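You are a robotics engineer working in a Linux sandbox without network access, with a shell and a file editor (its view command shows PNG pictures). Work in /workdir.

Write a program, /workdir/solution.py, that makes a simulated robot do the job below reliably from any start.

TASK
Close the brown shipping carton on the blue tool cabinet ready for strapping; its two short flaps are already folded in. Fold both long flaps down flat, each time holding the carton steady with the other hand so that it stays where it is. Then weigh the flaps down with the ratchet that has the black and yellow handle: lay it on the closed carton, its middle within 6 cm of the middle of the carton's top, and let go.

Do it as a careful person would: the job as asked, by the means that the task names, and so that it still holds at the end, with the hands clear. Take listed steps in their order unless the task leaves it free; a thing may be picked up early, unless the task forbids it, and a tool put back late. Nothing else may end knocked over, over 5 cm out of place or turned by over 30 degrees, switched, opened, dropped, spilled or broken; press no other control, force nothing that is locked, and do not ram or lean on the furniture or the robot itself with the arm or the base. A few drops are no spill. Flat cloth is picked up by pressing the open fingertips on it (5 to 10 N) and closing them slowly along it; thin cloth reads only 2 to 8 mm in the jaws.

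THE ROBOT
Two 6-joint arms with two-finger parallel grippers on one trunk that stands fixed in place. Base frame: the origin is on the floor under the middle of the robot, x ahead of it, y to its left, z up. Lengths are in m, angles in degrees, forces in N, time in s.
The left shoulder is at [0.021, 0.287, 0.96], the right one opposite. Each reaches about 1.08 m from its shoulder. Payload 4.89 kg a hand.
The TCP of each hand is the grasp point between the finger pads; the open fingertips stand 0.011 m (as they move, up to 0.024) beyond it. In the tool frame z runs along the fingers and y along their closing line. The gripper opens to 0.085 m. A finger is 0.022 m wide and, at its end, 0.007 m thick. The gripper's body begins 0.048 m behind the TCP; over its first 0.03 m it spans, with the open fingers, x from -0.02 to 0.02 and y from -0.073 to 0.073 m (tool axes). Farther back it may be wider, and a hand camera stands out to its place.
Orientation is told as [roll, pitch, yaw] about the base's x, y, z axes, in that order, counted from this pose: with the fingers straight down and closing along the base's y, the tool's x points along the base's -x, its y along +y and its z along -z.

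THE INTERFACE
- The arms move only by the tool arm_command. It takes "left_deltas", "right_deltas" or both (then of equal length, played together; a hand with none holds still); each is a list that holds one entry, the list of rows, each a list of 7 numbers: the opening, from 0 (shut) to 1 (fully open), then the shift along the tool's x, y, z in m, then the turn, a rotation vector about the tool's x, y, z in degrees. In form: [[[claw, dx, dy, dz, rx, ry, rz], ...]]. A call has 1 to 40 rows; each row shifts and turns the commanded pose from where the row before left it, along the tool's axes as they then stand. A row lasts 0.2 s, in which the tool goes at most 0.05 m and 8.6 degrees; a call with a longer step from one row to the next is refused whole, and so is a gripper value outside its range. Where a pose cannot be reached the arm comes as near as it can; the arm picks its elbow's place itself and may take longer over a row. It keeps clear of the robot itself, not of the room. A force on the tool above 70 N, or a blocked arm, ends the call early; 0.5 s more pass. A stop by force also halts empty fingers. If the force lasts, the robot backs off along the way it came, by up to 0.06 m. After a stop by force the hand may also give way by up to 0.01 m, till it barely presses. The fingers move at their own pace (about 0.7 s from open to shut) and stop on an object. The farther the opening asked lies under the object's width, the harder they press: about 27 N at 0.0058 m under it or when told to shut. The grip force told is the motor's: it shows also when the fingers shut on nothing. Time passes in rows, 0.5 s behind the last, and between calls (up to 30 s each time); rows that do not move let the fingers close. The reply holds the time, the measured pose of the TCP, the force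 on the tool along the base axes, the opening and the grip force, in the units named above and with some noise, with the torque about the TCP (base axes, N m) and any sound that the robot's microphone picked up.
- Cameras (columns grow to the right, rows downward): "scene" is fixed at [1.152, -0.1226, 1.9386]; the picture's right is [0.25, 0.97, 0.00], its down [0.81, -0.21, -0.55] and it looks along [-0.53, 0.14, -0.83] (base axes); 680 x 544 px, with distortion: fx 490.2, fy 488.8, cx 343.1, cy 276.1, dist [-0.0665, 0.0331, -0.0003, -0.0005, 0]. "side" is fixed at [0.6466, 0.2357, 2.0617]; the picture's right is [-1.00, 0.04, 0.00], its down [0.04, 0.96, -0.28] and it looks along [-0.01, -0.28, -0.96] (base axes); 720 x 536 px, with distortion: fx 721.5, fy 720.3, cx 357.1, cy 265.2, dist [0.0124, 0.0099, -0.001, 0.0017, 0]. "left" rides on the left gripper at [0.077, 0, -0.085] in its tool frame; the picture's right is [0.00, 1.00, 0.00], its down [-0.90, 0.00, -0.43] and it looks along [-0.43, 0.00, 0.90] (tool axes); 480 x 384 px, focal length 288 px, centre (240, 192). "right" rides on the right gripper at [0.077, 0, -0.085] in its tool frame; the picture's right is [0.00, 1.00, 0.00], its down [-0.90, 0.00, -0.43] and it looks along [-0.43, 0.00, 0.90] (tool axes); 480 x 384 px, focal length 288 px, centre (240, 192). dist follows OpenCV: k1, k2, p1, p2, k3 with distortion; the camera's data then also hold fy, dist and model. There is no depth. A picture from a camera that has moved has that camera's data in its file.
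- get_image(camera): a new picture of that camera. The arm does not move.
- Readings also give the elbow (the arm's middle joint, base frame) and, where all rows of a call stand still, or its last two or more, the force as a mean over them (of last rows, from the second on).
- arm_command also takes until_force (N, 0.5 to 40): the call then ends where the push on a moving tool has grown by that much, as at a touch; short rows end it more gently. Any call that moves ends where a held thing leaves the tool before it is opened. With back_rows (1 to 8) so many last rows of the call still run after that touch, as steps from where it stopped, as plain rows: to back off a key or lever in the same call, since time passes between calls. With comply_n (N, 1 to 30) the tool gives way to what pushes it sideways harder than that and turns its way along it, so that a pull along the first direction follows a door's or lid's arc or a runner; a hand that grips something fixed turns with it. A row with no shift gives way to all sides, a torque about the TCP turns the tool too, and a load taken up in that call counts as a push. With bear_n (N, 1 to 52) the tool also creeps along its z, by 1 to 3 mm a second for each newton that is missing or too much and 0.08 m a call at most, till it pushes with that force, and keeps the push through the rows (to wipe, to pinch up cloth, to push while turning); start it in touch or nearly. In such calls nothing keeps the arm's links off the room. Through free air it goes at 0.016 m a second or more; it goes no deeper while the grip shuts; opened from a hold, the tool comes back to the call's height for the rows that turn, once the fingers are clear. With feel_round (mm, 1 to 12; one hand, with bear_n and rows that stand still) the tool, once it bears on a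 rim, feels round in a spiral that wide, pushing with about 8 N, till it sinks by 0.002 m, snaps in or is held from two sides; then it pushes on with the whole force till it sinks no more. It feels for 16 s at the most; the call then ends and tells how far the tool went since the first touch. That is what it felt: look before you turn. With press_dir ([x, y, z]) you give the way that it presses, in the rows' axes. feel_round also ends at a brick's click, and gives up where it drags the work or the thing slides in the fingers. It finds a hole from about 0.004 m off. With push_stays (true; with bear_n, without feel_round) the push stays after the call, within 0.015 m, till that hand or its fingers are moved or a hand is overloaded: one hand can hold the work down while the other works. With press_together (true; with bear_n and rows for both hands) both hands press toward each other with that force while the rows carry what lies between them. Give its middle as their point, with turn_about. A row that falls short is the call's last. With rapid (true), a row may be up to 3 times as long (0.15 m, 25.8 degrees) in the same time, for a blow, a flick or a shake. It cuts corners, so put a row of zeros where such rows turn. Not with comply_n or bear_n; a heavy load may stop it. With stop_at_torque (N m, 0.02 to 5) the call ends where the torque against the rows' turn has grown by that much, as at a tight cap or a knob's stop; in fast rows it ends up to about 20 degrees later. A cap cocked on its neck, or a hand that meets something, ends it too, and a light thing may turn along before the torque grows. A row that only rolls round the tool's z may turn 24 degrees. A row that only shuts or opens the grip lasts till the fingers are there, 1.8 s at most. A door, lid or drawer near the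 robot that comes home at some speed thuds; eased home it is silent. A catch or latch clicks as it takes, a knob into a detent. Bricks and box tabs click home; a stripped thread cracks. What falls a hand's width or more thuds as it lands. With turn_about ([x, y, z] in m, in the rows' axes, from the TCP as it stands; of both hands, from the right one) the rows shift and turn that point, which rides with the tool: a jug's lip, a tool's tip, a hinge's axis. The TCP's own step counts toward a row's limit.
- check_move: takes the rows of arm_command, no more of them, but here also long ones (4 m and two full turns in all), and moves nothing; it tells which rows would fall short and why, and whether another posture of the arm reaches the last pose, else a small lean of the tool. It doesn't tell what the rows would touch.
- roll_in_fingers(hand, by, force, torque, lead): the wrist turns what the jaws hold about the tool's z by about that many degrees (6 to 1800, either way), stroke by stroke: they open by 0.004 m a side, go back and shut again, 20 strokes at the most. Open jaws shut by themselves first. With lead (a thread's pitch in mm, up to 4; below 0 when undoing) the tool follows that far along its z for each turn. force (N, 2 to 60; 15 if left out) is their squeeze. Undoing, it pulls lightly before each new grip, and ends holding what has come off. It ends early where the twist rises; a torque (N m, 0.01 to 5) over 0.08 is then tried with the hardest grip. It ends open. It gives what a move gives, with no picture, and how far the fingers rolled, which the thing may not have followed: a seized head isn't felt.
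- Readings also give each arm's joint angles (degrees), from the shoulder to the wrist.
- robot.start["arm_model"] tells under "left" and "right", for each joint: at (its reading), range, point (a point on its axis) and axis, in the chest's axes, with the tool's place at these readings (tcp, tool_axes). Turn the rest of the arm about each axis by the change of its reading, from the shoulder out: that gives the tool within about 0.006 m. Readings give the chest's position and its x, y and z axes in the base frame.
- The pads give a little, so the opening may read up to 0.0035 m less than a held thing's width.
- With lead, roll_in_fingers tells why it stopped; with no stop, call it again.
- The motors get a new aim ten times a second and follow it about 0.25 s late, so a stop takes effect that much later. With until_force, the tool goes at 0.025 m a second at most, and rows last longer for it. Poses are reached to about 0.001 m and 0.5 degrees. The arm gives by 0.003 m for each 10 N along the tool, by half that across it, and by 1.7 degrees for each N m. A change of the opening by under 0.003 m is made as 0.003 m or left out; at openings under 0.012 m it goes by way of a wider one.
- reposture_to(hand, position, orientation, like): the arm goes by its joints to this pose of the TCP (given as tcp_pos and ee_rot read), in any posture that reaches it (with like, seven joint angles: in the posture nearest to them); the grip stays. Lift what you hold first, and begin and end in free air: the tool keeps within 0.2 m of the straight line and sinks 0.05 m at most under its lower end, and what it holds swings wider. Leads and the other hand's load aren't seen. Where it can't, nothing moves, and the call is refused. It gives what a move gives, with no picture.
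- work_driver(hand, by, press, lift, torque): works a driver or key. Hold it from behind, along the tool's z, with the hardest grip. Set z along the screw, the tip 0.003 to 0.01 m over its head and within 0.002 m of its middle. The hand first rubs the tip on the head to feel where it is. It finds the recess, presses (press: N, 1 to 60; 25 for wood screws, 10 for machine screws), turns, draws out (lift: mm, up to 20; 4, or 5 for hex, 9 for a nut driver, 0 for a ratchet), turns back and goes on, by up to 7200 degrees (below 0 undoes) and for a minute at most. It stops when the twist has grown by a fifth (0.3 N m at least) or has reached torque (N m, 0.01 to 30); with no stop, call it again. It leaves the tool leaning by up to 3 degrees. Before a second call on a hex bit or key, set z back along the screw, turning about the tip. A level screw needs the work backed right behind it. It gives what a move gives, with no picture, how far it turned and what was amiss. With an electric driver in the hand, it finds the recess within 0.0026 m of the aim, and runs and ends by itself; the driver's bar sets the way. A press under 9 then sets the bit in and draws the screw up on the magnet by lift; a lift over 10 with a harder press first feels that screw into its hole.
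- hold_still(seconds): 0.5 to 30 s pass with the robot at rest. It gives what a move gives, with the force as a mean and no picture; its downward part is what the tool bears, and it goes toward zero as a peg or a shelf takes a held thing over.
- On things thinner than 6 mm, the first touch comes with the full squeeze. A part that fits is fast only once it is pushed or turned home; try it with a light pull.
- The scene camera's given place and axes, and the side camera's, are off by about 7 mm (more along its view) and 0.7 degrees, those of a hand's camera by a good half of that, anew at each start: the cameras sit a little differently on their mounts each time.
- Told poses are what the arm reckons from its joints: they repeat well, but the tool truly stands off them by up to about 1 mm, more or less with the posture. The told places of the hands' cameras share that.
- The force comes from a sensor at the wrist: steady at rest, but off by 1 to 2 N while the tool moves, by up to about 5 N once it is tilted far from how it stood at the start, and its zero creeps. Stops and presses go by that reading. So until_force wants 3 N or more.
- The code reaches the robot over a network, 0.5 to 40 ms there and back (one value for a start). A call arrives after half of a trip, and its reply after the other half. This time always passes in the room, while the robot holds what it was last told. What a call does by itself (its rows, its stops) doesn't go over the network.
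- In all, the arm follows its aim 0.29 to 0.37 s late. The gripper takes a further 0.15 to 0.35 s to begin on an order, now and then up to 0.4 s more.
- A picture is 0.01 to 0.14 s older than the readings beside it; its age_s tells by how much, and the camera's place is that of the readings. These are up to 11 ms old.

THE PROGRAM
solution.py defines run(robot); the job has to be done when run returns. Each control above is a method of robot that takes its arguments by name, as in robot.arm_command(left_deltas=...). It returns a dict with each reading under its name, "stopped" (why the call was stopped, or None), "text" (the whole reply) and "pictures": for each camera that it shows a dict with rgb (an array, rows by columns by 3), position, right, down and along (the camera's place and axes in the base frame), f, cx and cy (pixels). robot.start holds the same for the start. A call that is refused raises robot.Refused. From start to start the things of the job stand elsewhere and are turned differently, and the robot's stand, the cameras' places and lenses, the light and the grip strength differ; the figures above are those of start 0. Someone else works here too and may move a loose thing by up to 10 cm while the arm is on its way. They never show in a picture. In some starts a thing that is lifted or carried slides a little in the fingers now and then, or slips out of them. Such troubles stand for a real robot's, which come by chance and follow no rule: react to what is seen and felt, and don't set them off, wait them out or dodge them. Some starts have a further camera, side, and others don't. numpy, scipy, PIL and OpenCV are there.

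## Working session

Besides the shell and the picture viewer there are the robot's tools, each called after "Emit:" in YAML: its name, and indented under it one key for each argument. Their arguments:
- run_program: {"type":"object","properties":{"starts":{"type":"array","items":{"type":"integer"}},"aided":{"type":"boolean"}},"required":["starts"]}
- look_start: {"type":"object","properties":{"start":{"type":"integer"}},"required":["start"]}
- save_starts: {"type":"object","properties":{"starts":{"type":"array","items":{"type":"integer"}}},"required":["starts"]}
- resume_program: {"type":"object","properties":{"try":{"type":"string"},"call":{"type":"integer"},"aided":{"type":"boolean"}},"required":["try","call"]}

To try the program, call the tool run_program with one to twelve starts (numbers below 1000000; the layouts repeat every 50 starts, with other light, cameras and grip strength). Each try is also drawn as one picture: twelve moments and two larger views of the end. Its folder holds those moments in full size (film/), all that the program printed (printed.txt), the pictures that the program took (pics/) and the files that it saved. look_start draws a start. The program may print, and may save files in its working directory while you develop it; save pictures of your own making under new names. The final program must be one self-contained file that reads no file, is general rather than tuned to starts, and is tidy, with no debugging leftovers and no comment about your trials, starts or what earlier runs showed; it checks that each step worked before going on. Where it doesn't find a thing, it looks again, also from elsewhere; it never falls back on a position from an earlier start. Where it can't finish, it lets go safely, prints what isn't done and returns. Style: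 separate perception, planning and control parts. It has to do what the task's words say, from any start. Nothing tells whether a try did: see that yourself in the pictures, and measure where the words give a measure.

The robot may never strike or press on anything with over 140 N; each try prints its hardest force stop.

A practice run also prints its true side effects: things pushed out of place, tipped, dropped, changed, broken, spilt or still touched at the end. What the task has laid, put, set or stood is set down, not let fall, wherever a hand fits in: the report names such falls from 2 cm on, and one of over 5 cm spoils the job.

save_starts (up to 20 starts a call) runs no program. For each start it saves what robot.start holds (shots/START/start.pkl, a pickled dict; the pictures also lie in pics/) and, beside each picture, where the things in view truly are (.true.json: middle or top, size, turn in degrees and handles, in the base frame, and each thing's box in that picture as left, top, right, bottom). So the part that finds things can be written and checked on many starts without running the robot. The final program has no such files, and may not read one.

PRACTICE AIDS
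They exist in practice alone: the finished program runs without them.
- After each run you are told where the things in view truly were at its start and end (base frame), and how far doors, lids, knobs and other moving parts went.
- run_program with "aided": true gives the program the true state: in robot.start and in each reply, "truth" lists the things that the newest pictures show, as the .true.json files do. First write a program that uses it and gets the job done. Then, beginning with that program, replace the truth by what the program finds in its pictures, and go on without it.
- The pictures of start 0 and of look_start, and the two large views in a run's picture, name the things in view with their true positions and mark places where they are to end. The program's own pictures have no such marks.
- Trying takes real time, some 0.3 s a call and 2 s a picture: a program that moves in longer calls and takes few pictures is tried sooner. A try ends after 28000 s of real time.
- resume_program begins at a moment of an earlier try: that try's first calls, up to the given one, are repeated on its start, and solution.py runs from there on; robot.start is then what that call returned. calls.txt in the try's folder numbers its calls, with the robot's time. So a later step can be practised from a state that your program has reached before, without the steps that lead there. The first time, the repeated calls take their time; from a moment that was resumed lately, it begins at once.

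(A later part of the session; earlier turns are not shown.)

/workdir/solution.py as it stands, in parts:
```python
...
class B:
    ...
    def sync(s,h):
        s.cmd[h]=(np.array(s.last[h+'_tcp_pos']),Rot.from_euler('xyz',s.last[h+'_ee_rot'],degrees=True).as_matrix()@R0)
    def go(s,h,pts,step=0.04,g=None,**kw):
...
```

```bash
mkdir -p /workdir/src; cd /workdir
cat > src/a_head.py <<'E'
"""Close the carton's long flaps and weigh them down with the ratchet.

One hand clamps an end of the carton, a finger on its top and a finger on its
wall, while the other sweeps a long flap down about its crease; then the same
for the second flap. The ratchet is taken at its balance point and laid across
the seam.

The file has four parts: shapes and geometry, perception, planning, control.
Lengths are in metres, angles in radians and forces in newtons. A tool pose is
six numbers: the TCP, the tool's lean (a level rotation vector) and its turn
about the vertical.
"""
from dataclasses import dataclass, replace
from itertools import permutations, product

import cv2
import numpy as np
from scipy.spatial.distance import cdist
from scipy.spatial.transform import Rotation

# =============================================================================
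# Shapes and geometry
# =============================================================================

HANDS = ("left", "right")
OTHER = {"left": "right", "right": "left"}
SIDES = (-1, 1)
UP = np.array([0.0, 0.0, 1.0])
TOOL_DOWN = np.diag([-1.0, 1.0, -1.0])

CABINET_HEIGHT = 0.96       # first guess only: refined by sight, then by touch

HALF_LENGTH, HALF_WIDTH = 0.164, 0.114      # of the carton
CARD = 0.004                # thickness of the board
SHORT_TOP = 0.184           # top of the short flaps, over the carton's foot
CLOSED_TOP = 0.189          # top of the flat long flaps
FLAP_REACH = 0.111          # from a flap's crease to its free edge
FLAT = np.radians(10)       # a flap that rises less than this is down

RATCHET_HALF = 0.10         # places along the ratchet count from its middle
CAP_AT, COLLAR_AT, BALANCE_AT = -0.093, -0.008, 0.032
HANDLE_HEIGHT = 0.012       # of the handle's axis, over what it lies on
SHAFT_HEIGHT = 0.009

FULL_OPENING = 0.085
PAD_HALF_WIDTH, PAD_THICKNESS = 0.011, 0.007


def unit(vector):
    return vector / np.maximum(np.linalg.norm(vector, axis=-1, keepdims=True), 1e-9)


def heading(yaw):
    return np.array([np.cos(yaw), np.sin(yaw), 0.0])


def wrap(angle):
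    return (angle + np.pi) % (2 * np.pi) - np.pi


def axes_of(poses):
    """The tool's axes (as columns) at one pose or at an array of poses."""
    flat = np.reshape(poses, (-1, 6))
    lean = Rotation.from_rotvec(np.c_[flat[:, 3:5], np.zeros(len(flat))]).as_matrix()
    turn = Rotation.from_rotvec(np.outer(flat[:, 5], UP)).as_matrix()
    return (lean @ turn @ TOOL_DOWN).reshape(np.shape(poses)[:-1] + (3, 3))


def pose_of(position, axes):
    pivot = np.cross(-UP, axes[:, 2])
    lean = unit(pivot) * np.arctan2(np.linalg.norm(pivot), -axes[2, 2])
    turn = Rotation.from_rotvec(lean).as_matrix().T @ axes @ TOOL_DOWN
    return np.r_[position, lean[:2], np.arctan2(turn[1, 0], turn[0, 0])]


def tool_axes(pointing, closing):
    """Axes of a tool whose fingers point and close along the given directions."""
    z = unit(pointing)
    y = unit(closing - z * (closing @ z))
    return np.c_[np.cross(y, z), y, z]


def shifted(pose, shift):
    return np.r_[pose[:3] + shift, pose[3:]]


def densify(poses, step, turn=np.radians(7)):
    """Poses along straight lines through the given ones, the first included."""
    path = [np.asarray(poses[0])]
    for start, goal in zip(poses, poses[1:]):
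        change = goal - start
        swing = np.linalg.norm(change[3:5]) + abs(change[5])
        count = max(1, int(np.ceil(max(np.linalg.norm(change[:3]) / step, swing / turn))))
        path.extend(start + change * k / count for k in range(1, count + 1))
    return np.array(path)


def tip_reach(opening):
    """How far the fingertips stand beyond the TCP; the fingers swing on links."""
    return np.sqrt(0.0575 ** 2 - (opening / 2 - 0.0055) ** 2) - 0.033


@dataclass(frozen=True)
class Box:
    middle: np.ndarray
    axes: np.ndarray
    half: np.ndarray

    def distance(self, points):
        """Signed distance of the points from the box."""
        beyond = np.abs((points - self.middle) @ self.axes) - self.half
        return (np.linalg.norm(np.maximum(beyond, 0), axis=-1)
                + np.minimum(beyond.max(axis=-1), 0))

    def corners(self):
        return self.middle + (np.array(list(product(SIDES, repeat=3))) * self.half) @ self.axes.T


@dataclass(frozen=True)
class Carton:
    foot: np.ndarray        # the middle of its bottom
    yaw: float              # of its long axis
    rises: tuple            # of the long flaps over the level, in the order of SIDES

    @property
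    def along(self):
        return heading(self.yaw)

    @property
    def across(self):
        return heading(self.yaw + np.pi / 2)

    @property
    def top(self):
        return self.foot + CLOSED_TOP * UP

    def point(self, along, across, height):
        return self.foot + along * self.along + across * self.across + height * UP

    def rise(self, side):
        return self.rises[SIDES.index(side)]

    def with_rise(self, side, rise):
        return replace(self, rises=tuple(rise if s == side else self.rise(s) for s in SIDES))

    def standing(self):
        return [side for side in SIDES if self.rise(side) > FLAT]

    def crease(self, side, rise):
        """A long flap's crease, the direction to its free edge and its outer normal."""
        inward = -side * self.across
        return (self.point(0, side * (HALF_WIDTH - CARD / 2), CLOSED_TOP - CARD / 2),
                inward * np.cos(rise) + UP * np.sin(rise),
                UP * np.cos(rise) - inward * np.sin(rise))

    def body(self):
        return Box(self.point(0, 0, SHORT_TOP / 2), np.c_[self.along, self.across, UP],
                   np.array([HALF_LENGTH, HALF_WIDTH, SHORT_TOP / 2]))

    def flap(self, side):
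        crease, outward, normal = self.crease(side, self.rise(side))
        return Box(crease + outward * FLAP_REACH / 2, np.c_[self.along, outward, normal],
                   np.array([HALF_LENGTH, FLAP_REACH / 2, CARD / 2]))

    def boxes(self):
        return [self.body()] + [self.flap(side) for side in SIDES]


@dataclass(frozen=True)
class Ratchet:
    middle: np.ndarray      # under its middle, on the surface that bears it
    yaw: float              # from its handle to its head

    def point(self, along, height):
        return self.middle + along * heading(self.yaw) + height * UP


E
cat > src/c_plan.py <<'E'
# =============================================================================
# Planning
# =============================================================================

HOLD_OPENING = 0.055
HOLD_GAP = (0.025, 0.015)   # from the wall and over the top, before feeling for them
FOLD_RADIUS = 0.08          # from the crease to where the fingertips push a flap
PICK_OPENING = 0.042
TIP_CLEARANCE = 0.0015      # of the shut fingertips, over what the ratchet lies on
HOVER = 0.08                # over the ratchet, before going down to it
CARRY_HEIGHT = 0.045        # over the closed carton


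def hand_spheres(opening):
    """Spheres (x, y, z, radius) round the hand in its own axes, the four of the pads first."""
    y, tip = opening / 2, tip_reach(opening)
    finger = [(y + 0.004, tip - 0.012, 0.012), (y + 0.005, tip - 0.030, 0.013),
              (y + 0.018, tip - 0.048, 0.015), (y / 2 + 0.036, -0.055, 0.015),
              (0.056, -0.075, 0.015), (y / 2 + 0.010, -0.055, 0.021), (0.030, -0.088, 0.025)]
    spheres = [(0, side * a, b, radius) for a, b, radius in finger for side in SIDES]
    spheres += [(0, 0, -0.105, 0.041)] + [(0, 0, z, 0.045) for z in (-0.14, -0.18, -0.24, -0.29)]
    spheres += [(0.085, 0, -0.100, 0.032), (0.055, 0, -0.120, 0.028)]
    return np.array(spheres)


class Arm:
    """Kinematics of one arm in its elbow-up posture, from the robot's own model."""

    JOINTS = [0, 1, 3, 4, 5, 6]

    def __init__(self, model, chest):
        base, shoulder, elbow, wrist, swivel, flange = np.array(model["point"])[self.JOINTS]
        normal, swivel_axis = np.array(model["axis"])[[1, 5]]
        self.base = chest + base
        self.offsets = [(point - base) @ normal for point in (shoulder, elbow, swivel)]
        self.upper = np.linalg.norm(np.cross(elbow - shoulder, normal))
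        self.fore = np.linalg.norm(np.cross(wrist - elbow, normal))
        self.neck = abs((flange - swivel) @ swivel_axis)
        self.tool = (model["tcp"] - swivel) @ np.array(model["tool_axes"][2])
        self.limits = np.radians(np.array(model["range"])[self.JOINTS])
        self.limits[4] = np.radians([10, 170])      # short of the stretched wrist

    def solve(self, poses):
        """Joint angles at the poses (NaN out of reach), and spheres round the links."""
        axes = axes_of(poses)
        pointing = axes[:, :, 2]
        centre = poses[:, :3] - self.tool * pointing
        x, y, _ = (centre - self.base).T
        with np.errstate(invalid="ignore"):
            pan = np.arctan2(y, x) - np.arcsin(self.offsets[2] / np.hypot(x, y))
            ahead = np.c_[np.cos(pan), np.sin(pan), np.zeros_like(pan)]
            normal = np.cross(UP, ahead)
            neck = unit(np.cross(pointing, normal))
            wrist = centre - self.neck * neck
            out, rise = np.sum((wrist - self.base) * ahead, axis=1), wrist[:, 2] - self.base[2]
            bend = np.arccos((out ** 2 + rise ** 2 - self.upper ** 2 - self.fore ** 2)
                             / (2 * self.upper * self.fore))
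        lift = np.arctan2(out, rise) - np.arctan2(self.fore * np.sin(bend),
                                                  self.upper + self.fore * np.cos(bend))
        droop = np.arctan2(-neck[:, 2], np.sum(neck * ahead, axis=1))
        swivel = np.arccos(np.clip(np.sum(pointing * normal, axis=1), -1, 1))
        roll = np.arctan2(-np.sum(neck * axes[:, :, 1], axis=1), -np.sum(neck * axes[:, :, 0], axis=1))
        joints = np.c_[pan, lift, bend, lift + bend - droop, swivel, roll]

        elbow = self.base + self.upper * (ahead * np.sin(lift)[:, None] + np.outer(np.cos(lift), UP))
        upper, fore, outer = (normal * offset for offset in self.offsets)
        links = [(self.base + upper, elbow + upper, 7, 0.058),
                 (elbow, elbow + 1.2 * upper, 3, 0.062),
                 (elbow + fore, wrist - outer + fore, 8, 0.044),
                 (wrist - 1.2 * outer, wrist, 4, 0.046),
                 (wrist - 0.03 * neck, centre, 3, 0.046)]
        spheres = [np.c_[a + (b - a) * k, np.full(len(poses), radius)]
                   for a, b, count, radius in links for k in np.linspace(0, 1, count)]
        return joints, np.stack(spheres, axis=1)

    def posture(self, poses, opening):
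        """How far the joints stay from their ends, and spheres round hand and arm."""
        poses = np.reshape(poses, (-1, 6))
        joints, links = self.solve(poses)
        slack = np.minimum(joints - self.limits[:, 0], self.limits[:, 1] - joints).min(axis=1)
        local = hand_spheres(opening)
        centres = poses[:, None, :3] + np.einsum("nij,sj->nsi", axes_of(poses), local[:, :3])
        radii = np.broadcast_to(local[:, 3:], centres.shape[:2] + (1,))
        spheres = np.concatenate([np.concatenate([centres, radii], axis=2), links], axis=1)
        return np.nan_to_num(slack, nan=-1.0), np.nan_to_num(spheres)

    def spheres(self, pose, opening):
        return self.posture(pose, opening)[1][0]

    def unwound(self, poses):
        """The poses with their turn counted as the wrist has to wind for them."""
        flat = np.array(poses, float).reshape(-1, 6)
        joints = np.nan_to_num(self.solve(flat)[0])
        winding = joints[:, 0] + joints[:, 5]
        flat[:, 5] = winding + wrap(flat[:, 5] - winding)
        return flat.reshape(np.shape(poses))


@dataclass(frozen=True)
class Hold:
    hand: str
    inward: np.ndarray      # square to the end wall that is clamped
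    entry: np.ndarray       # pose clear of the carton
    ready: np.ndarray       # pose at HOLD_GAP from the wall and the top


@dataclass(frozen=True)
class Fold:
    hand: str
    side: int
    arc: np.ndarray         # poses from over the flap to the flap nearly flat
    flat: np.ndarray        # pose with the fingertips on the flat flap


@dataclass(frozen=True)
class Transfer:
    hand: str
    pick: np.ndarray
    place: np.ndarray


class Planner:
    """Chooses poses and ways that are in reach and clear of carton, furniture and the other arm."""

    def __init__(self, start):
        chest = np.array(start["chest position"])
        self.arms = {hand: Arm(start["arm_model"][hand], chest) for hand in HANDS}
        self.mast = Box(chest, np.eye(3), np.array([0.08, 0.04, 1.0]))

    def furniture(self, height):
        """The mast, the cabinet, and room for whatever may stand on either side of it."""
        flanks = [Box(np.array([0.9, side * 1.0, 0.0]), np.eye(3), np.array([0.6, 0.48, height + 0.22]))
                  for side in SIDES]
        return [self.mast, Box(np.array([0.9, 0.0, 0.0]), np.eye(3), np.array([0.6, 0.6, height]))] + flanks

    def cost(self, hand, paths, opening, carton, other, touching=False, margin=0.008):
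        """One cost for each path of poses: infinite if out of reach or too near anything.

        `other` holds the other arm's spheres. With `touching`, the pads are let off.
        """
        slack, spheres = self.arms[hand].posture(paths, opening)
        reached = slack > np.radians(8)
        spheres = spheres[reached, 4 if touching else 0:]
        centres, radii = spheres[..., :3], spheres[..., 3]
        boxes = carton.boxes() + self.furniture(carton.foot[2])
        room = np.min([box.distance(centres) - radii for box in boxes], axis=(0, 2))
        apart = (cdist(centres.reshape(-1, 3), other[:, :3]) - other[:, 3]).min(axis=1)
        apart = (apart.reshape(radii.shape) - radii).min(axis=1)
        strain = (np.maximum(0, 1 - slack[reached] / np.radians(40)) ** 2 * 3
                  + np.maximum(0, 1 - room / 0.03) ** 2 * 3
                  + np.maximum(0, 1 - apart / 0.10) ** 2 * 3)
        costs = np.full(len(slack), np.inf)
        costs[reached] = np.where((room > margin) & (apart > 0.025), strain, np.inf)
        return costs.reshape(np.shape(paths)[:-1]).max(axis=-1)

    def route(self, hand, start, goal, opening, carton, other):
        """Poses that lead from start to goal through free air, or None."""
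        arm = self.arms[hand]
        start, goal = arm.unwound(start), arm.unwound(goal)
        ways = [[start, goal]]
        for height in carton.foot[2] + np.array([0.28, 0.36, 0.44]):
            over = [shifted(pose, max(0, height - pose[2]) * UP) for pose in (start, goal)]
            halfway = (over[0] + over[1]) / 2
            ways.append([start, *over, goal])
            ways.append([start, over[0], halfway * [1, 1, 1, 0, 0, 1], over[1], goal])
            ways.append([start, over[0], np.r_[self.station(hand, carton), 0, 0, halfway[5]], over[1], goal])
        costs = []
        for index, way in enumerate(ways):
            path = densify(way, 0.02)
            free = path[np.linalg.norm(path - start, axis=1) > 0.015]
            costs.append(0.05 * index + (self.cost(hand, free, opening, carton, other, margin=0.004)
                                         if len(free) else 0))
        best = int(np.argmin(costs))
        return ways[best][1:] if np.isfinite(costs[best]) else None

    # --- looking

    def station(self, hand, carton):
        """Where a hand waits: high, in front of its own shoulder."""
        base = self.arms[hand].base
        return np.array([base[0] + 0.30, base[1] * 0.85, carton.foot[2] + 0.44])

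    @staticmethod
    def aimed(eye, target, bearing):
        """The pose that has the hand's camera at `eye`, seeing `target` clear of the fingers."""
        camera = tool_axes(target - eye, heading(bearing + np.pi / 2))
        axes = camera @ Rotation.from_euler("y", 17, degrees=True).as_matrix()
        return pose_of(eye - axes @ [0.077, 0, -0.085], axes)

    def watch(self, hand, carton, target):
        """The pose at the hand's station from which its camera sees the target."""
        station = self.station(hand, carton)
        way = target - station
        return self.aimed(station + 0.06 * UP - 0.08 * unit(way * [1, 1, 0]), target,
                          np.arctan2(way[1], way[0]))

    def looks(self, target, carton, others, distance=0.28):
        """(hand, pose) pairs for a close look at the target, the best first."""
        found = []
        for hand in HANDS:
            poses, costs = [], []
            for slant, side, bearing in product(np.radians([0, 15, 30, 45]),
                                                np.radians(range(0, 360, 45)), np.radians([-60, 0, 60])):
                eye = target + distance * (UP * np.cos(slant) + heading(side) * np.sin(slant))
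                sight = np.linspace(target + 0.03 * UP, eye, 12)
                if min(box.distance(sight).min() for box in carton.boxes()) > 0.02:
                    poses.append(self.aimed(eye, target, bearing))
                    costs.append(2 * slant + 0.3 * abs(bearing))
            if poses:
                costs += self.cost(hand, np.array(poses)[:, None], FULL_OPENING, carton,
                                   others[hand], margin=0.03)
                found += [(cost, hand, pose) for cost, pose in zip(costs, poses) if np.isfinite(cost)]
        return [(hand, pose) for _, hand, pose in sorted(found, key=lambda look: look[0])]

    # --- closing the flaps

    @staticmethod
    def hold(hand, carton, end, side, tilt, roll):
        """Astride the top edge of an end wall, on the given side of the seam."""
        inward = -end * carton.along
        axes = tool_axes(inward * np.sin(tilt) - UP * np.cos(tilt), roll * UP)
        upper = roll * axes[:, 1]
        on_long_flap = carton.rise(side) <= FLAT
        tip = carton.point(end * (HALF_LENGTH - HOLD_OPENING * np.cos(tilt)),
                           side * (0.06 if on_long_flap else 0.042),
                           CLOSED_TOP if on_long_flap else SHORT_TOP)
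        tcp = tip - upper * HOLD_OPENING / 2 - axes[:, 2] * tip_reach(HOLD_OPENING)
        ready = pose_of(tcp - inward * HOLD_GAP[0] + UP * HOLD_GAP[1], axes)
        return Hold(hand, inward, shifted(ready, 0.02 * UP - 0.04 * inward), ready)

    @staticmethod
    def on_flap(carton, side, along, rise, axes):
        """Where the TCP is while the shut fingertips touch the flap at that rise."""
        crease, outward, normal = carton.crease(side, rise)
        standoff = np.abs(normal @ axes[:, :2]) @ [PAD_HALF_WIDTH, PAD_THICKNESS]
        return (crease + along * carton.along + FOLD_RADIUS * outward
                + (CARD / 2 + standoff) * normal - axes[:, 2] * tip_reach(0))

    def fold(self, hand, carton, side, other):
        """The best sweep of one flap with the other arm where it is, and its cost."""
        first = carton.rise(side) + np.radians(14)
        rises = np.linspace(first, np.radians(5), 8)
        away = carton.foot - self.arms[hand].base
        bearing = np.arctan2(away[1], away[0])
        leans = [(0, 0)] + list(product(np.radians([15, 30, 45]), np.radians([-35, 0, 35])))
        sweeps, costs = [], []
        for (tilt, veer), turn in product(leans, np.radians([-90, -45, 0, 45, 90])):
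            lean = -tilt * heading(bearing + veer + np.pi / 2)
            pose = np.r_[0, 0, 0, lean[:2], bearing + turn]
            axes = axes_of(pose)
            sweep = np.array([shifted(pose, self.on_flap(carton, side, 0, rise, axes))
                              for rise in (*rises, 0)])
            for along in (-0.10, -0.05, 0, 0.05, 0.10):
                sweeps.append(sweep + np.r_[along * carton.along, 0, 0, 0])
                costs.append(1.5 * tilt + 0.1 * abs(turn) + 2 * abs(along))
        sweeps = np.array(sweeps)
        overhead = sweeps[:, :1] + np.r_[0.03 * UP, 0, 0, 0]
        costs += np.maximum(
            self.cost(hand, np.concatenate([overhead, sweeps[:, :1]], axis=1), 0,
                      carton.with_rise(side, first), other, touching=True, margin=0.003),
            self.cost(hand, sweeps[:, [4, -1]], 0, carton.with_rise(side, 0), other, touching=True))
        best = int(np.argmin(costs))
        arc = self.arms[hand].unwound(np.r_[overhead[best], sweeps[best]])
        return Fold(hand, side, arc[:-1], arc[-1]), costs[best]

    def closings(self, carton, others):
        """Ways to close the standing flaps, the best first; each a list of (Hold, Fold)."""
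        options = []
        for holder, end, order, tilt, roll in product(HANDS, SIDES, permutations(carton.standing()),
                                                      np.radians([55, 65]), SIDES):
            state, stages, cost = carton, [], tilt
            for side in order:
                hold = self.hold(holder, state, end, -side, tilt, roll)
                cost += self.cost(holder, np.array([hold.entry, hold.ready]), HOLD_OPENING,
                                  state, others[holder], touching=True)
                stages.append((hold, state, side))
                state = state.with_rise(side, 0)
            if np.isfinite(cost):
                options.append((cost, stages))
        plans = []
        for cost, stages in sorted(options, key=lambda option: option[0])[:14]:
            steps = []
            for hold, state, side in stages:
                holder = self.arms[hold.hand].spheres(hold.ready, HOLD_OPENING)
                fold, effort = self.fold(OTHER[hold.hand], state, side, holder)
                steps.append((hold, fold))
                cost += effort / 2
            if np.isfinite(cost):
                plans.append((cost, steps))
        return [steps for _, steps in sorted(plans, key=lambda plan: plan[0])]

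    # --- moving the ratchet

    @staticmethod
    def grip(ratchet, flip, pitch, roll):
        """The pose that has the ratchet's balance point low between the pads."""
        lean = Rotation.from_euler("XY", [roll, pitch]).as_matrix()
        axes = Rotation.from_rotvec(UP * (ratchet.yaw + flip)).as_matrix() @ lean @ TOOL_DOWN
        depth = max(np.abs(axes[2]) @ [PAD_HALF_WIDTH, opening / 2 + PAD_THICKNESS, tip_reach(opening)]
                    for opening in (0.016, PICK_OPENING))
        back = (depth + TIP_CLEARANCE - SHAFT_HEIGHT) / -axes[2, 2]
        return pose_of(ratchet.point(BALANCE_AT, SHAFT_HEIGHT) - back * axes[:, 2], axes)

    def transfers(self, ratchet, carton, others):
        """Ways to take the ratchet and lay it across the seam, the best first."""
        found = []
        styles = list(product((0, np.pi), np.radians([0, -12, 12, -24, 24, -36, 36, -48, 48]),
                              np.radians([0, -8, 8, -16, 16])))
        picks = np.array([self.grip(ratchet, *style) for style in styles])
        approaches = np.stack([picks, picks + np.r_[HOVER * UP, 0, 0, 0]], axis=1)
        for hand in HANDS:
            arm = self.arms[hand]
            nearer = unit((arm.base - carton.foot) * [1, 1, 0])
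            lays = [(Ratchet(carton.top + offset * nearer, carton.yaw + side * np.pi / 2 + skew),
                     60 * offset + abs(skew))
                    for offset, side, skew in product((0, 0.012, 0.024), SIDES,
                                                      np.radians([0, -20, 20, -40, 40]))]
            costs = self.cost(hand, approaches, PICK_OPENING, carton, others[hand],
                              touching=True, margin=0.003)
            costs += [1.2 * abs(pitch) + 10 * abs(roll) for _, pitch, roll in styles]
            for index in np.argsort(costs)[:30]:
                if not np.isfinite(costs[index]):
                    break
                pick = arm.unwound(picks[index])
                places = arm.unwound([self.grip(lay, *styles[index]) for lay, _ in lays])
                paths = np.stack([places, places + np.r_[CARRY_HEIGHT * UP, 0, 0, 0]], axis=1)
                efforts = (self.cost(hand, paths, PICK_OPENING, carton, others[hand], touching=True)
                           + [effort for _, effort in lays] + 0.25 * np.abs(places[:, 5] - pick[5]))
                best = int(np.argmin(efforts))
                if np.isfinite(efforts[best]):
                    found.append((costs[index] + efforts[best], Transfer(hand, pick, places[best])))
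        found.sort(key=lambda entry: entry[0])
        return [transfer for _, transfer in found]

    def carry(self, transfer, carton, other):
        """Poses that take the ratchet up, over and to just above its place, or None."""
        above = shifted(transfer.place, CARRY_HEIGHT * UP)
        lifted = shifted(transfer.pick, (above[2] - transfer.pick[2]) * UP)
        nearer = unit((self.arms[transfer.hand].base - lifted[:3]) * [1, 1, 0])
        for pull in (0, 0.03, 0.06):
            way = [shifted(transfer.pick, 0.03 * UP), shifted(lifted, pull * nearer), above]
            if np.isfinite(self.cost(transfer.hand, densify(way, 0.02), 0.016, carton, other,
                                     touching=True, margin=0.003)):
                return way
        return None


E
cat > dev.py <<'E'
import pickle,json,glob,sys,types
import numpy as np
def load(parts='abc'):
    src=''.join(open(f).read() for f in sorted(glob.glob('/workdir/src/*.py')) if f.split('/')[-1][0] in parts)
    open('/tmp/sol_dev.py','w').write(src)
    m=types.ModuleType('sol'); sys.modules['sol']=m; exec(compile(src,'/tmp/sol_dev.py','exec'),m.__dict__); return m
def shot(i):
    s=pickle.load(open(f'/workdir/shots/{i}/start.pkl','rb')); th={}
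    for f in glob.glob(f'/workdir/shots/{i}/pics/*.true.json'):
        for t in json.load(open(f))['things']: th[t['name']]=t
    return s,th
def truth(m,th):
    c=th['empty shipping carton']; r=th['ratchet']
    return m.Carton(np.array(c['centre'][:2]+[0.96]),np.radians(c['yaw']),(np.radians(54.8),)*2), m.Ratchet(np.array(r['centre'][:2]+[0.96]),np.radians(r['yaw']))
E
cat > t_plan.py <<'E'
import dev,time,sys,numpy as np
m=dev.load('ac'); np.set_printoptions(precision=2,suppress=True,linewidth=200)
def f(p): return '(%.2f %.2f %.2f t%d y%d)'%(*p[:3],np.degrees(np.hypot(*p[3:5])),np.degrees(p[5]))
for i in (map(int,sys.argv[1:]) if len(sys.argv)>1 else range(40)):
    s,th=dev.shot(i); c,r=dev.truth(m,th); P=m.Planner(s)
    if i==0:
        for h in m.HANDS:
            print(np.degrees(P.arms[h].solve(np.r_[s[h+'_tcp_pos'],0,0,0][None])[0]),s[h+'_joint angles'])
    cur={h:np.r_[s[h+'_tcp_pos'],0,0,0] for h in m.HANDS}; bad=[]
    def go(h,goal,c,o=0.085,tag=''):
        w=P.route(h,cur[h],goal,o,c,P.arms[m.OTHER[h]].spheres(cur[m.OTHER[h]],0.085))
        if w is None: bad.append(tag)
        cur[h]=goal
    oth=lambda:{h:P.arms[m.OTHER[h]].spheres(cur[m.OTHER[h]],0.085) for h in m.HANDS}
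    for h in m.HANDS: go(h,P.watch(h,c,c.top),c,tag='watch')
    t=time.time(); pl=P.closings(c,oth()); t1=time.time()-t
    txt=''
    if pl:
        st=c
        for hold,fold in pl[0]:
            go(hold.hand,hold.entry,st,0.055,'hold'); cur[hold.hand]=hold.ready
            go(fold.hand,fold.arc[0],st,0,'fold'); st=st.with_rise(fold.side,0); cur[fold.hand]=m.shifted(fold.flat,0.05*m.UP); cur[hold.hand]=hold.entry
            txt+=f(fold.flat)
        txt=hold.hand[0]+f(hold.ready)+' F'+txt
        for h in (fold.hand,hold.hand): go(h,P.watch(h,st,st.top),st,tag='back')
    c=m.replace(c,rises=(0,0))
    t=time.time(); tr=P.transfers(r,c,oth()); t2=time.time()-t
    lk=P.looks(r.point(-0.04,0),c,oth())
    if tr:
        k=next((k for k,x in enumerate(tr) if P.carry(x,c,oth()[x.hand]) is not None),-1); x=tr[k]
        lk=[l for l in lk if l[0]==x.hand]
        go(x.hand,lk[0][1],c,tag='look'); go(x.hand,m.shifted(x.pick,m.HOVER*m.UP),c,0.042,'hover')
        cur[x.hand]=m.shifted(x.place,0.06*m.UP); go(x.hand,P.watch(x.hand,c,c.top),c,tag='end')
        txt+=' T%d'%k+x.hand[0]+f(x.pick)+f(x.place)
    print(i,len(pl),len(tr),'%.1f %.1f'%(t1,t2),txt,bad)
E
python3 t_plan.py
```

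```text
[[-16.18 -14.48  71.24  56.76  90.    16.18]] [16.2, -14.5, 0.0, 71.3, 56.8, 90.0, 16.2]
[[ 22.84  -7.32  65.81  58.49  90.   -22.84]] [22.9, -7.3, 0.0, 65.8, 58.5, 90.0, 22.9]
0 9 12 1.5 0.1 r(0.60 0.13 1.15 t65 y90) F(0.75 0.10 1.18 t14 y-115)(0.74 0.04 1.18 t29 y-70) T0r(0.90 -0.15 0.99 t36 y84)(0.81 0.08 1.18 t36 y49) ['hold']
1 8 60 0.9 0.3 r(0.58 -0.34 1.15 t54 y3) F(0.59 -0.15 1.18 t14 y0)(0.65 -0.03 1.18 t29 y-44) T0r(0.58 0.14 0.99 t0 y3)(0.66 -0.15 1.17 t0 y3) []
2 6 34 1.4 0.3 l(0.52 -0.14 1.15 t55 y90) F(0.60 -0.17 1.18 t14 y-71)(0.66 -0.24 1.18 t14 y-71) T0r(0.63 0.24 0.99 t11 y27)(0.71 -0.17 1.18 t12 y90) []
3 8 48 1.2 0.4 r(0.42 -0.17 1.15 t54 y86) F(0.51 -0.19 1.18 t14 y-95)(0.60 -0.25 1.17 t45 y-5) T0r(0.53 0.12 0.99 t0 y22)(0.60 -0.27 1.17 t0 y86) []
4 8 46 1.1 0.3 l(0.48 -0.02 1.15 t54 y8) F(0.54 -0.20 1.18 t14 y23)(0.60 -0.19 1.17 t0 y23) T1l(0.66 0.14 0.99 t24 y50)(0.60 -0.20 1.18 t23 y-10) []
5 4 43 0.9 0.4 l(0.63 0.03 1.15 t54 y-6) F(0.63 -0.16 1.18 t14 y-22)(0.70 -0.17 1.18 t14 y22) T0r(0.56 0.16 0.99 t0 y34)(0.70 -0.17 1.17 t0 y-6) []
6 2 34 1.0 0.3 l(0.41 0.08 1.15 t55 y90) F(0.60 0.11 1.18 t14 y91)(0.50 0.17 1.18 t14 y91) T0r(0.74 -0.16 0.99 t12 y-89)(0.60 0.11 1.18 t12 y-89) []
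7 8 52 1.5 0.5 l(0.51 -0.07 1.15 t54 y1) F(0.53 -0.26 1.18 t14 y17)(0.60 -0.26 1.17 t0 y17) T0r(0.64 0.12 0.99 t0 y-4)(0.60 -0.26 1.17 t0 y1) []
8 4 50 1.1 0.5 r(0.40 -0.18 1.15 t54 y89) F(0.49 -0.20 1.18 t14 y-96)(0.59 -0.26 1.17 t45 y-6) T0r(0.50 0.02 0.99 t0 y-95)(0.59 -0.21 1.17 t0 y-91) []
9 8 48 1.5 0.5 l(0.53 -0.03 1.15 t54 y3) F(0.57 -0.22 1.18 t15 y20)(0.64 -0.22 1.17 t0 y20) T0r(0.56 0.07 0.99 t0 y-68)(0.64 -0.22 1.17 t0 y3) []
10 0 26 0.1 0.4  T0r(0.63 0.15 0.99 t0 y28)(0.62 -0.23 1.17 t0 y113) []
11 4 54 1.2 0.4 r(0.41 -0.13 1.15 t55 y-88) F(0.55 -0.15 1.18 t14 y-93)(0.60 -0.20 1.17 t45 y-3) T0r(0.59 0.15 0.99 t0 y-52)(0.61 -0.22 1.17 t0 y-88) []
12 2 53 0.9 0.3 l(0.41 0.09 1.15 t55 y90) F(0.60 0.11 1.18 t14 y91)(0.50 0.18 1.18 t14 y91) T0r(0.62 -0.22 0.99 t12 y40)(0.60 0.11 1.18 t12 y90) []
13 4 40 1.2 0.5 l(0.60 0.02 1.15 t54 y-1) F(0.62 -0.16 1.18 t14 y23)(0.68 -0.17 1.18 t14 y23) T1l(0.65 0.17 0.99 t24 y-63)(0.61 -0.17 1.18 t24 y-1) []
14 10 48 2.1 0.5 l(0.46 -0.11 1.15 t55 y90) F(0.54 -0.14 1.18 t14 y-67)(0.60 -0.21 1.18 t14 y-67) T0r(0.60 0.09 0.99 t0 y13)(0.65 -0.14 1.17 t0 y89) []
15 8 38 1.4 0.3 l(0.56 0.04 1.15 t55 y0) F(0.58 -0.15 1.18 t14 y25)(0.66 -0.25 1.17 t0 y-19) T0l(0.62 0.20 0.99 t24 y-137)(0.65 -0.15 1.18 t24 y-179) []
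16 4 40 1.3 0.3 l(0.56 -0.04 1.15 t55 y11) F(0.62 -0.22 1.18 t14 y18)(0.68 -0.21 1.18 t14 y18) T0r(0.64 0.14 0.99 t0 y97)(0.69 -0.21 1.17 t0 y11) []
17 7 4 1.3 0.2 r(0.60 0.18 1.15 t65 y90) F(0.75 0.15 1.18 t14 y-112)(0.74 0.09 1.18 t29 y-67) T-1r(0.79 -0.19 0.99 t25 y67)(0.77 0.08 1.18 t25 y-131) ['hold']
18 4 39 1.1 0.3 l(0.58 -0.07 1.15 t54 y9) F(0.63 -0.25 1.18 t14 y15)(0.69 -0.25 1.18 t14 y15) T0r(0.52 0.01 0.99 t0 y43)(0.63 -0.26 1.17 t0 y9) []
19 4 45 1.0 0.3 l(0.61 0.04 1.15 t54 y0) F(0.63 -0.15 1.18 t14 y23)(0.69 -0.16 1.18 t14 y23) T0r(0.54 0.18 0.99 t0 y45)(0.70 -0.16 1.17 t0 y-1) []
20 11 60 1.7 0.4 r(0.61 -0.31 1.15 t55 y-169) F(0.60 -0.12 1.18 t14 y2)(0.64 -0.01 1.18 t14 y2) T0r(0.53 0.19 0.99 t0 y-29)(0.60 -0.12 1.17 t0 y10) []
21 8 49 1.6 0.4 l(0.59 0.04 1.15 t55 y-12) F(0.57 -0.15 1.18 t14 y-19)(0.63 -0.21 1.17 t0 y-19) T0r(0.53 0.15 0.99 t0 y42)(0.58 -0.15 1.17 t0 y-12) []
22 0 45 0.1 0.5  T0r(0.60 -0.03 0.99 t0 y-62)(0.61 -0.30 1.17 t0 y-73) []
23 4 47 1.0 0.3 l(0.65 0.03 1.15 t54 y3) F(0.68 -0.16 1.18 t14 y21)(0.75 -0.26 1.18 t14 y21) T1r(0.65 0.18 0.99 t36 y-36)(0.74 -0.16 1.18 t36 y2) []
24 4 37 0.9 0.3 l(0.69 0.03 1.15 t55 y2) F(0.71 -0.16 1.18 t14 y20)(0.78 -0.16 1.18 t29 y20) T0r(0.67 0.23 0.99 t36 y11)(0.77 -0.16 1.18 t36 y2) []
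25 10 48 1.5 0.4 r(0.47 -0.12 1.15 t55 y95) F(0.61 -0.13 1.18 t14 y-89)(0.66 -0.18 1.17 t45 y0) T2l(0.66 0.16 0.99 t35 y122)(0.66 -0.18 1.18 t36 y95) []
26 8 44 1.5 0.4 l(0.51 0.04 1.15 t55 y-8) F(0.51 -0.15 1.18 t14 y-16)(0.58 -0.16 1.17 t0 y-16) T0r(0.53 0.14 0.99 t0 y38)(0.58 -0.16 1.17 t0 y-7) []
27 4 9 1.2 0.1 r(0.64 0.07 1.15 t64 y104) F(0.74 0.07 1.18 t14 y-69)(0.85 0.04 1.17 t45 y20) T0r(0.84 -0.15 0.99 t36 y-7)(0.83 0.01 1.18 t36 y61) []
28 2 43 0.7 0.4 l(0.41 0.05 1.15 t55 y90) F(0.60 0.07 1.18 t14 y89)(0.50 0.14 1.18 t14 y89) T0r(0.69 -0.16 0.99 t12 y-84)(0.60 0.07 1.18 t12 y-90) []
29 8 59 1.9 0.6 l(0.63 0.07 1.15 t54 y-10) F(0.62 -0.12 1.18 t14 y-19)(0.69 -0.14 1.18 t14 y25) T0r(0.62 0.15 0.99 t0 y-26)(0.63 -0.13 1.17 t0 y-10) []
30 5 6 1.9 0.2 r(0.65 0.15 1.15 t65 y90) F(0.75 0.13 1.18 t14 y-112)(0.79 0.06 1.18 t29 y-67) T0r(0.89 -0.15 0.99 t36 y-104)(0.84 0.09 1.18 t36 y-130) ['fold']
31 6 47 1.5 0.5 l(0.60 0.06 1.15 t54 y-6) F(0.60 -0.13 1.18 t14 y-18)(0.66 -0.24 1.17 t0 y-18) T0l(0.64 0.22 0.99 t24 y-20)(0.60 -0.13 1.18 t24 y-6) []
32 10 48 2.4 0.6 l(0.49 -0.08 1.15 t55 y82) F(0.57 -0.12 1.18 t15 y-67)(0.67 -0.20 1.18 t14 y67) T0r(0.51 0.14 0.99 t0 y-46)(0.67 -0.20 1.17 t0 y-98) []
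33 10 44 2.2 0.5 l(0.47 0.11 1.15 t54 y86) F(0.61 0.12 1.18 t14 y88)(0.66 0.17 1.17 t45 y-1) T0r(0.67 -0.19 0.99 t24 y52)(0.66 0.11 1.18 t24 y85) []
34 0 39 0.3 0.5  T0r(0.63 0.14 0.99 t0 y0)(0.65 -0.34 1.17 t0 y-90) []
35 11 22 2.4 0.3 r(0.49 0.14 1.15 t64 y104) F(0.68 0.17 1.18 t14 y-69)(0.60 0.07 1.17 t14 y-69) T2r(0.73 -0.16 0.99 t24 y-72)(0.69 0.09 1.18 t24 y83) []
36 0 40 1.0 0.5  T0r(0.58 0.12 0.99 t0 y-55)(0.67 -0.24 1.17 t0 y-91) []
37 2 21 1.2 0.4 l(0.51 -0.16 1.15 t55 y-90) F(0.59 -0.19 1.18 t14 y-73)(0.60 -0.26 1.18 t14 y106) T0r(0.63 0.15 0.99 t0 y45)(0.70 -0.26 1.17 t0 y90) []
38 4 48 1.1 0.5 r(0.50 -0.16 1.15 t54 y113) F(0.68 -0.10 1.18 t29 y-41)(0.66 -0.18 1.17 t45 y48) T0r(0.55 0.17 0.99 t0 y-51)(0.71 -0.18 1.17 t0 y-67) []
39 14 22 2.5 0.2 r(0.55 -0.23 1.15 t55 y-1) F(0.57 -0.04 1.18 t14 y5)(0.65 0.06 1.18 t14 y-39) T0l(0.60 0.19 0.99 t15 y7)(0.58 -0.03 1.18 t16 y-2) []
```

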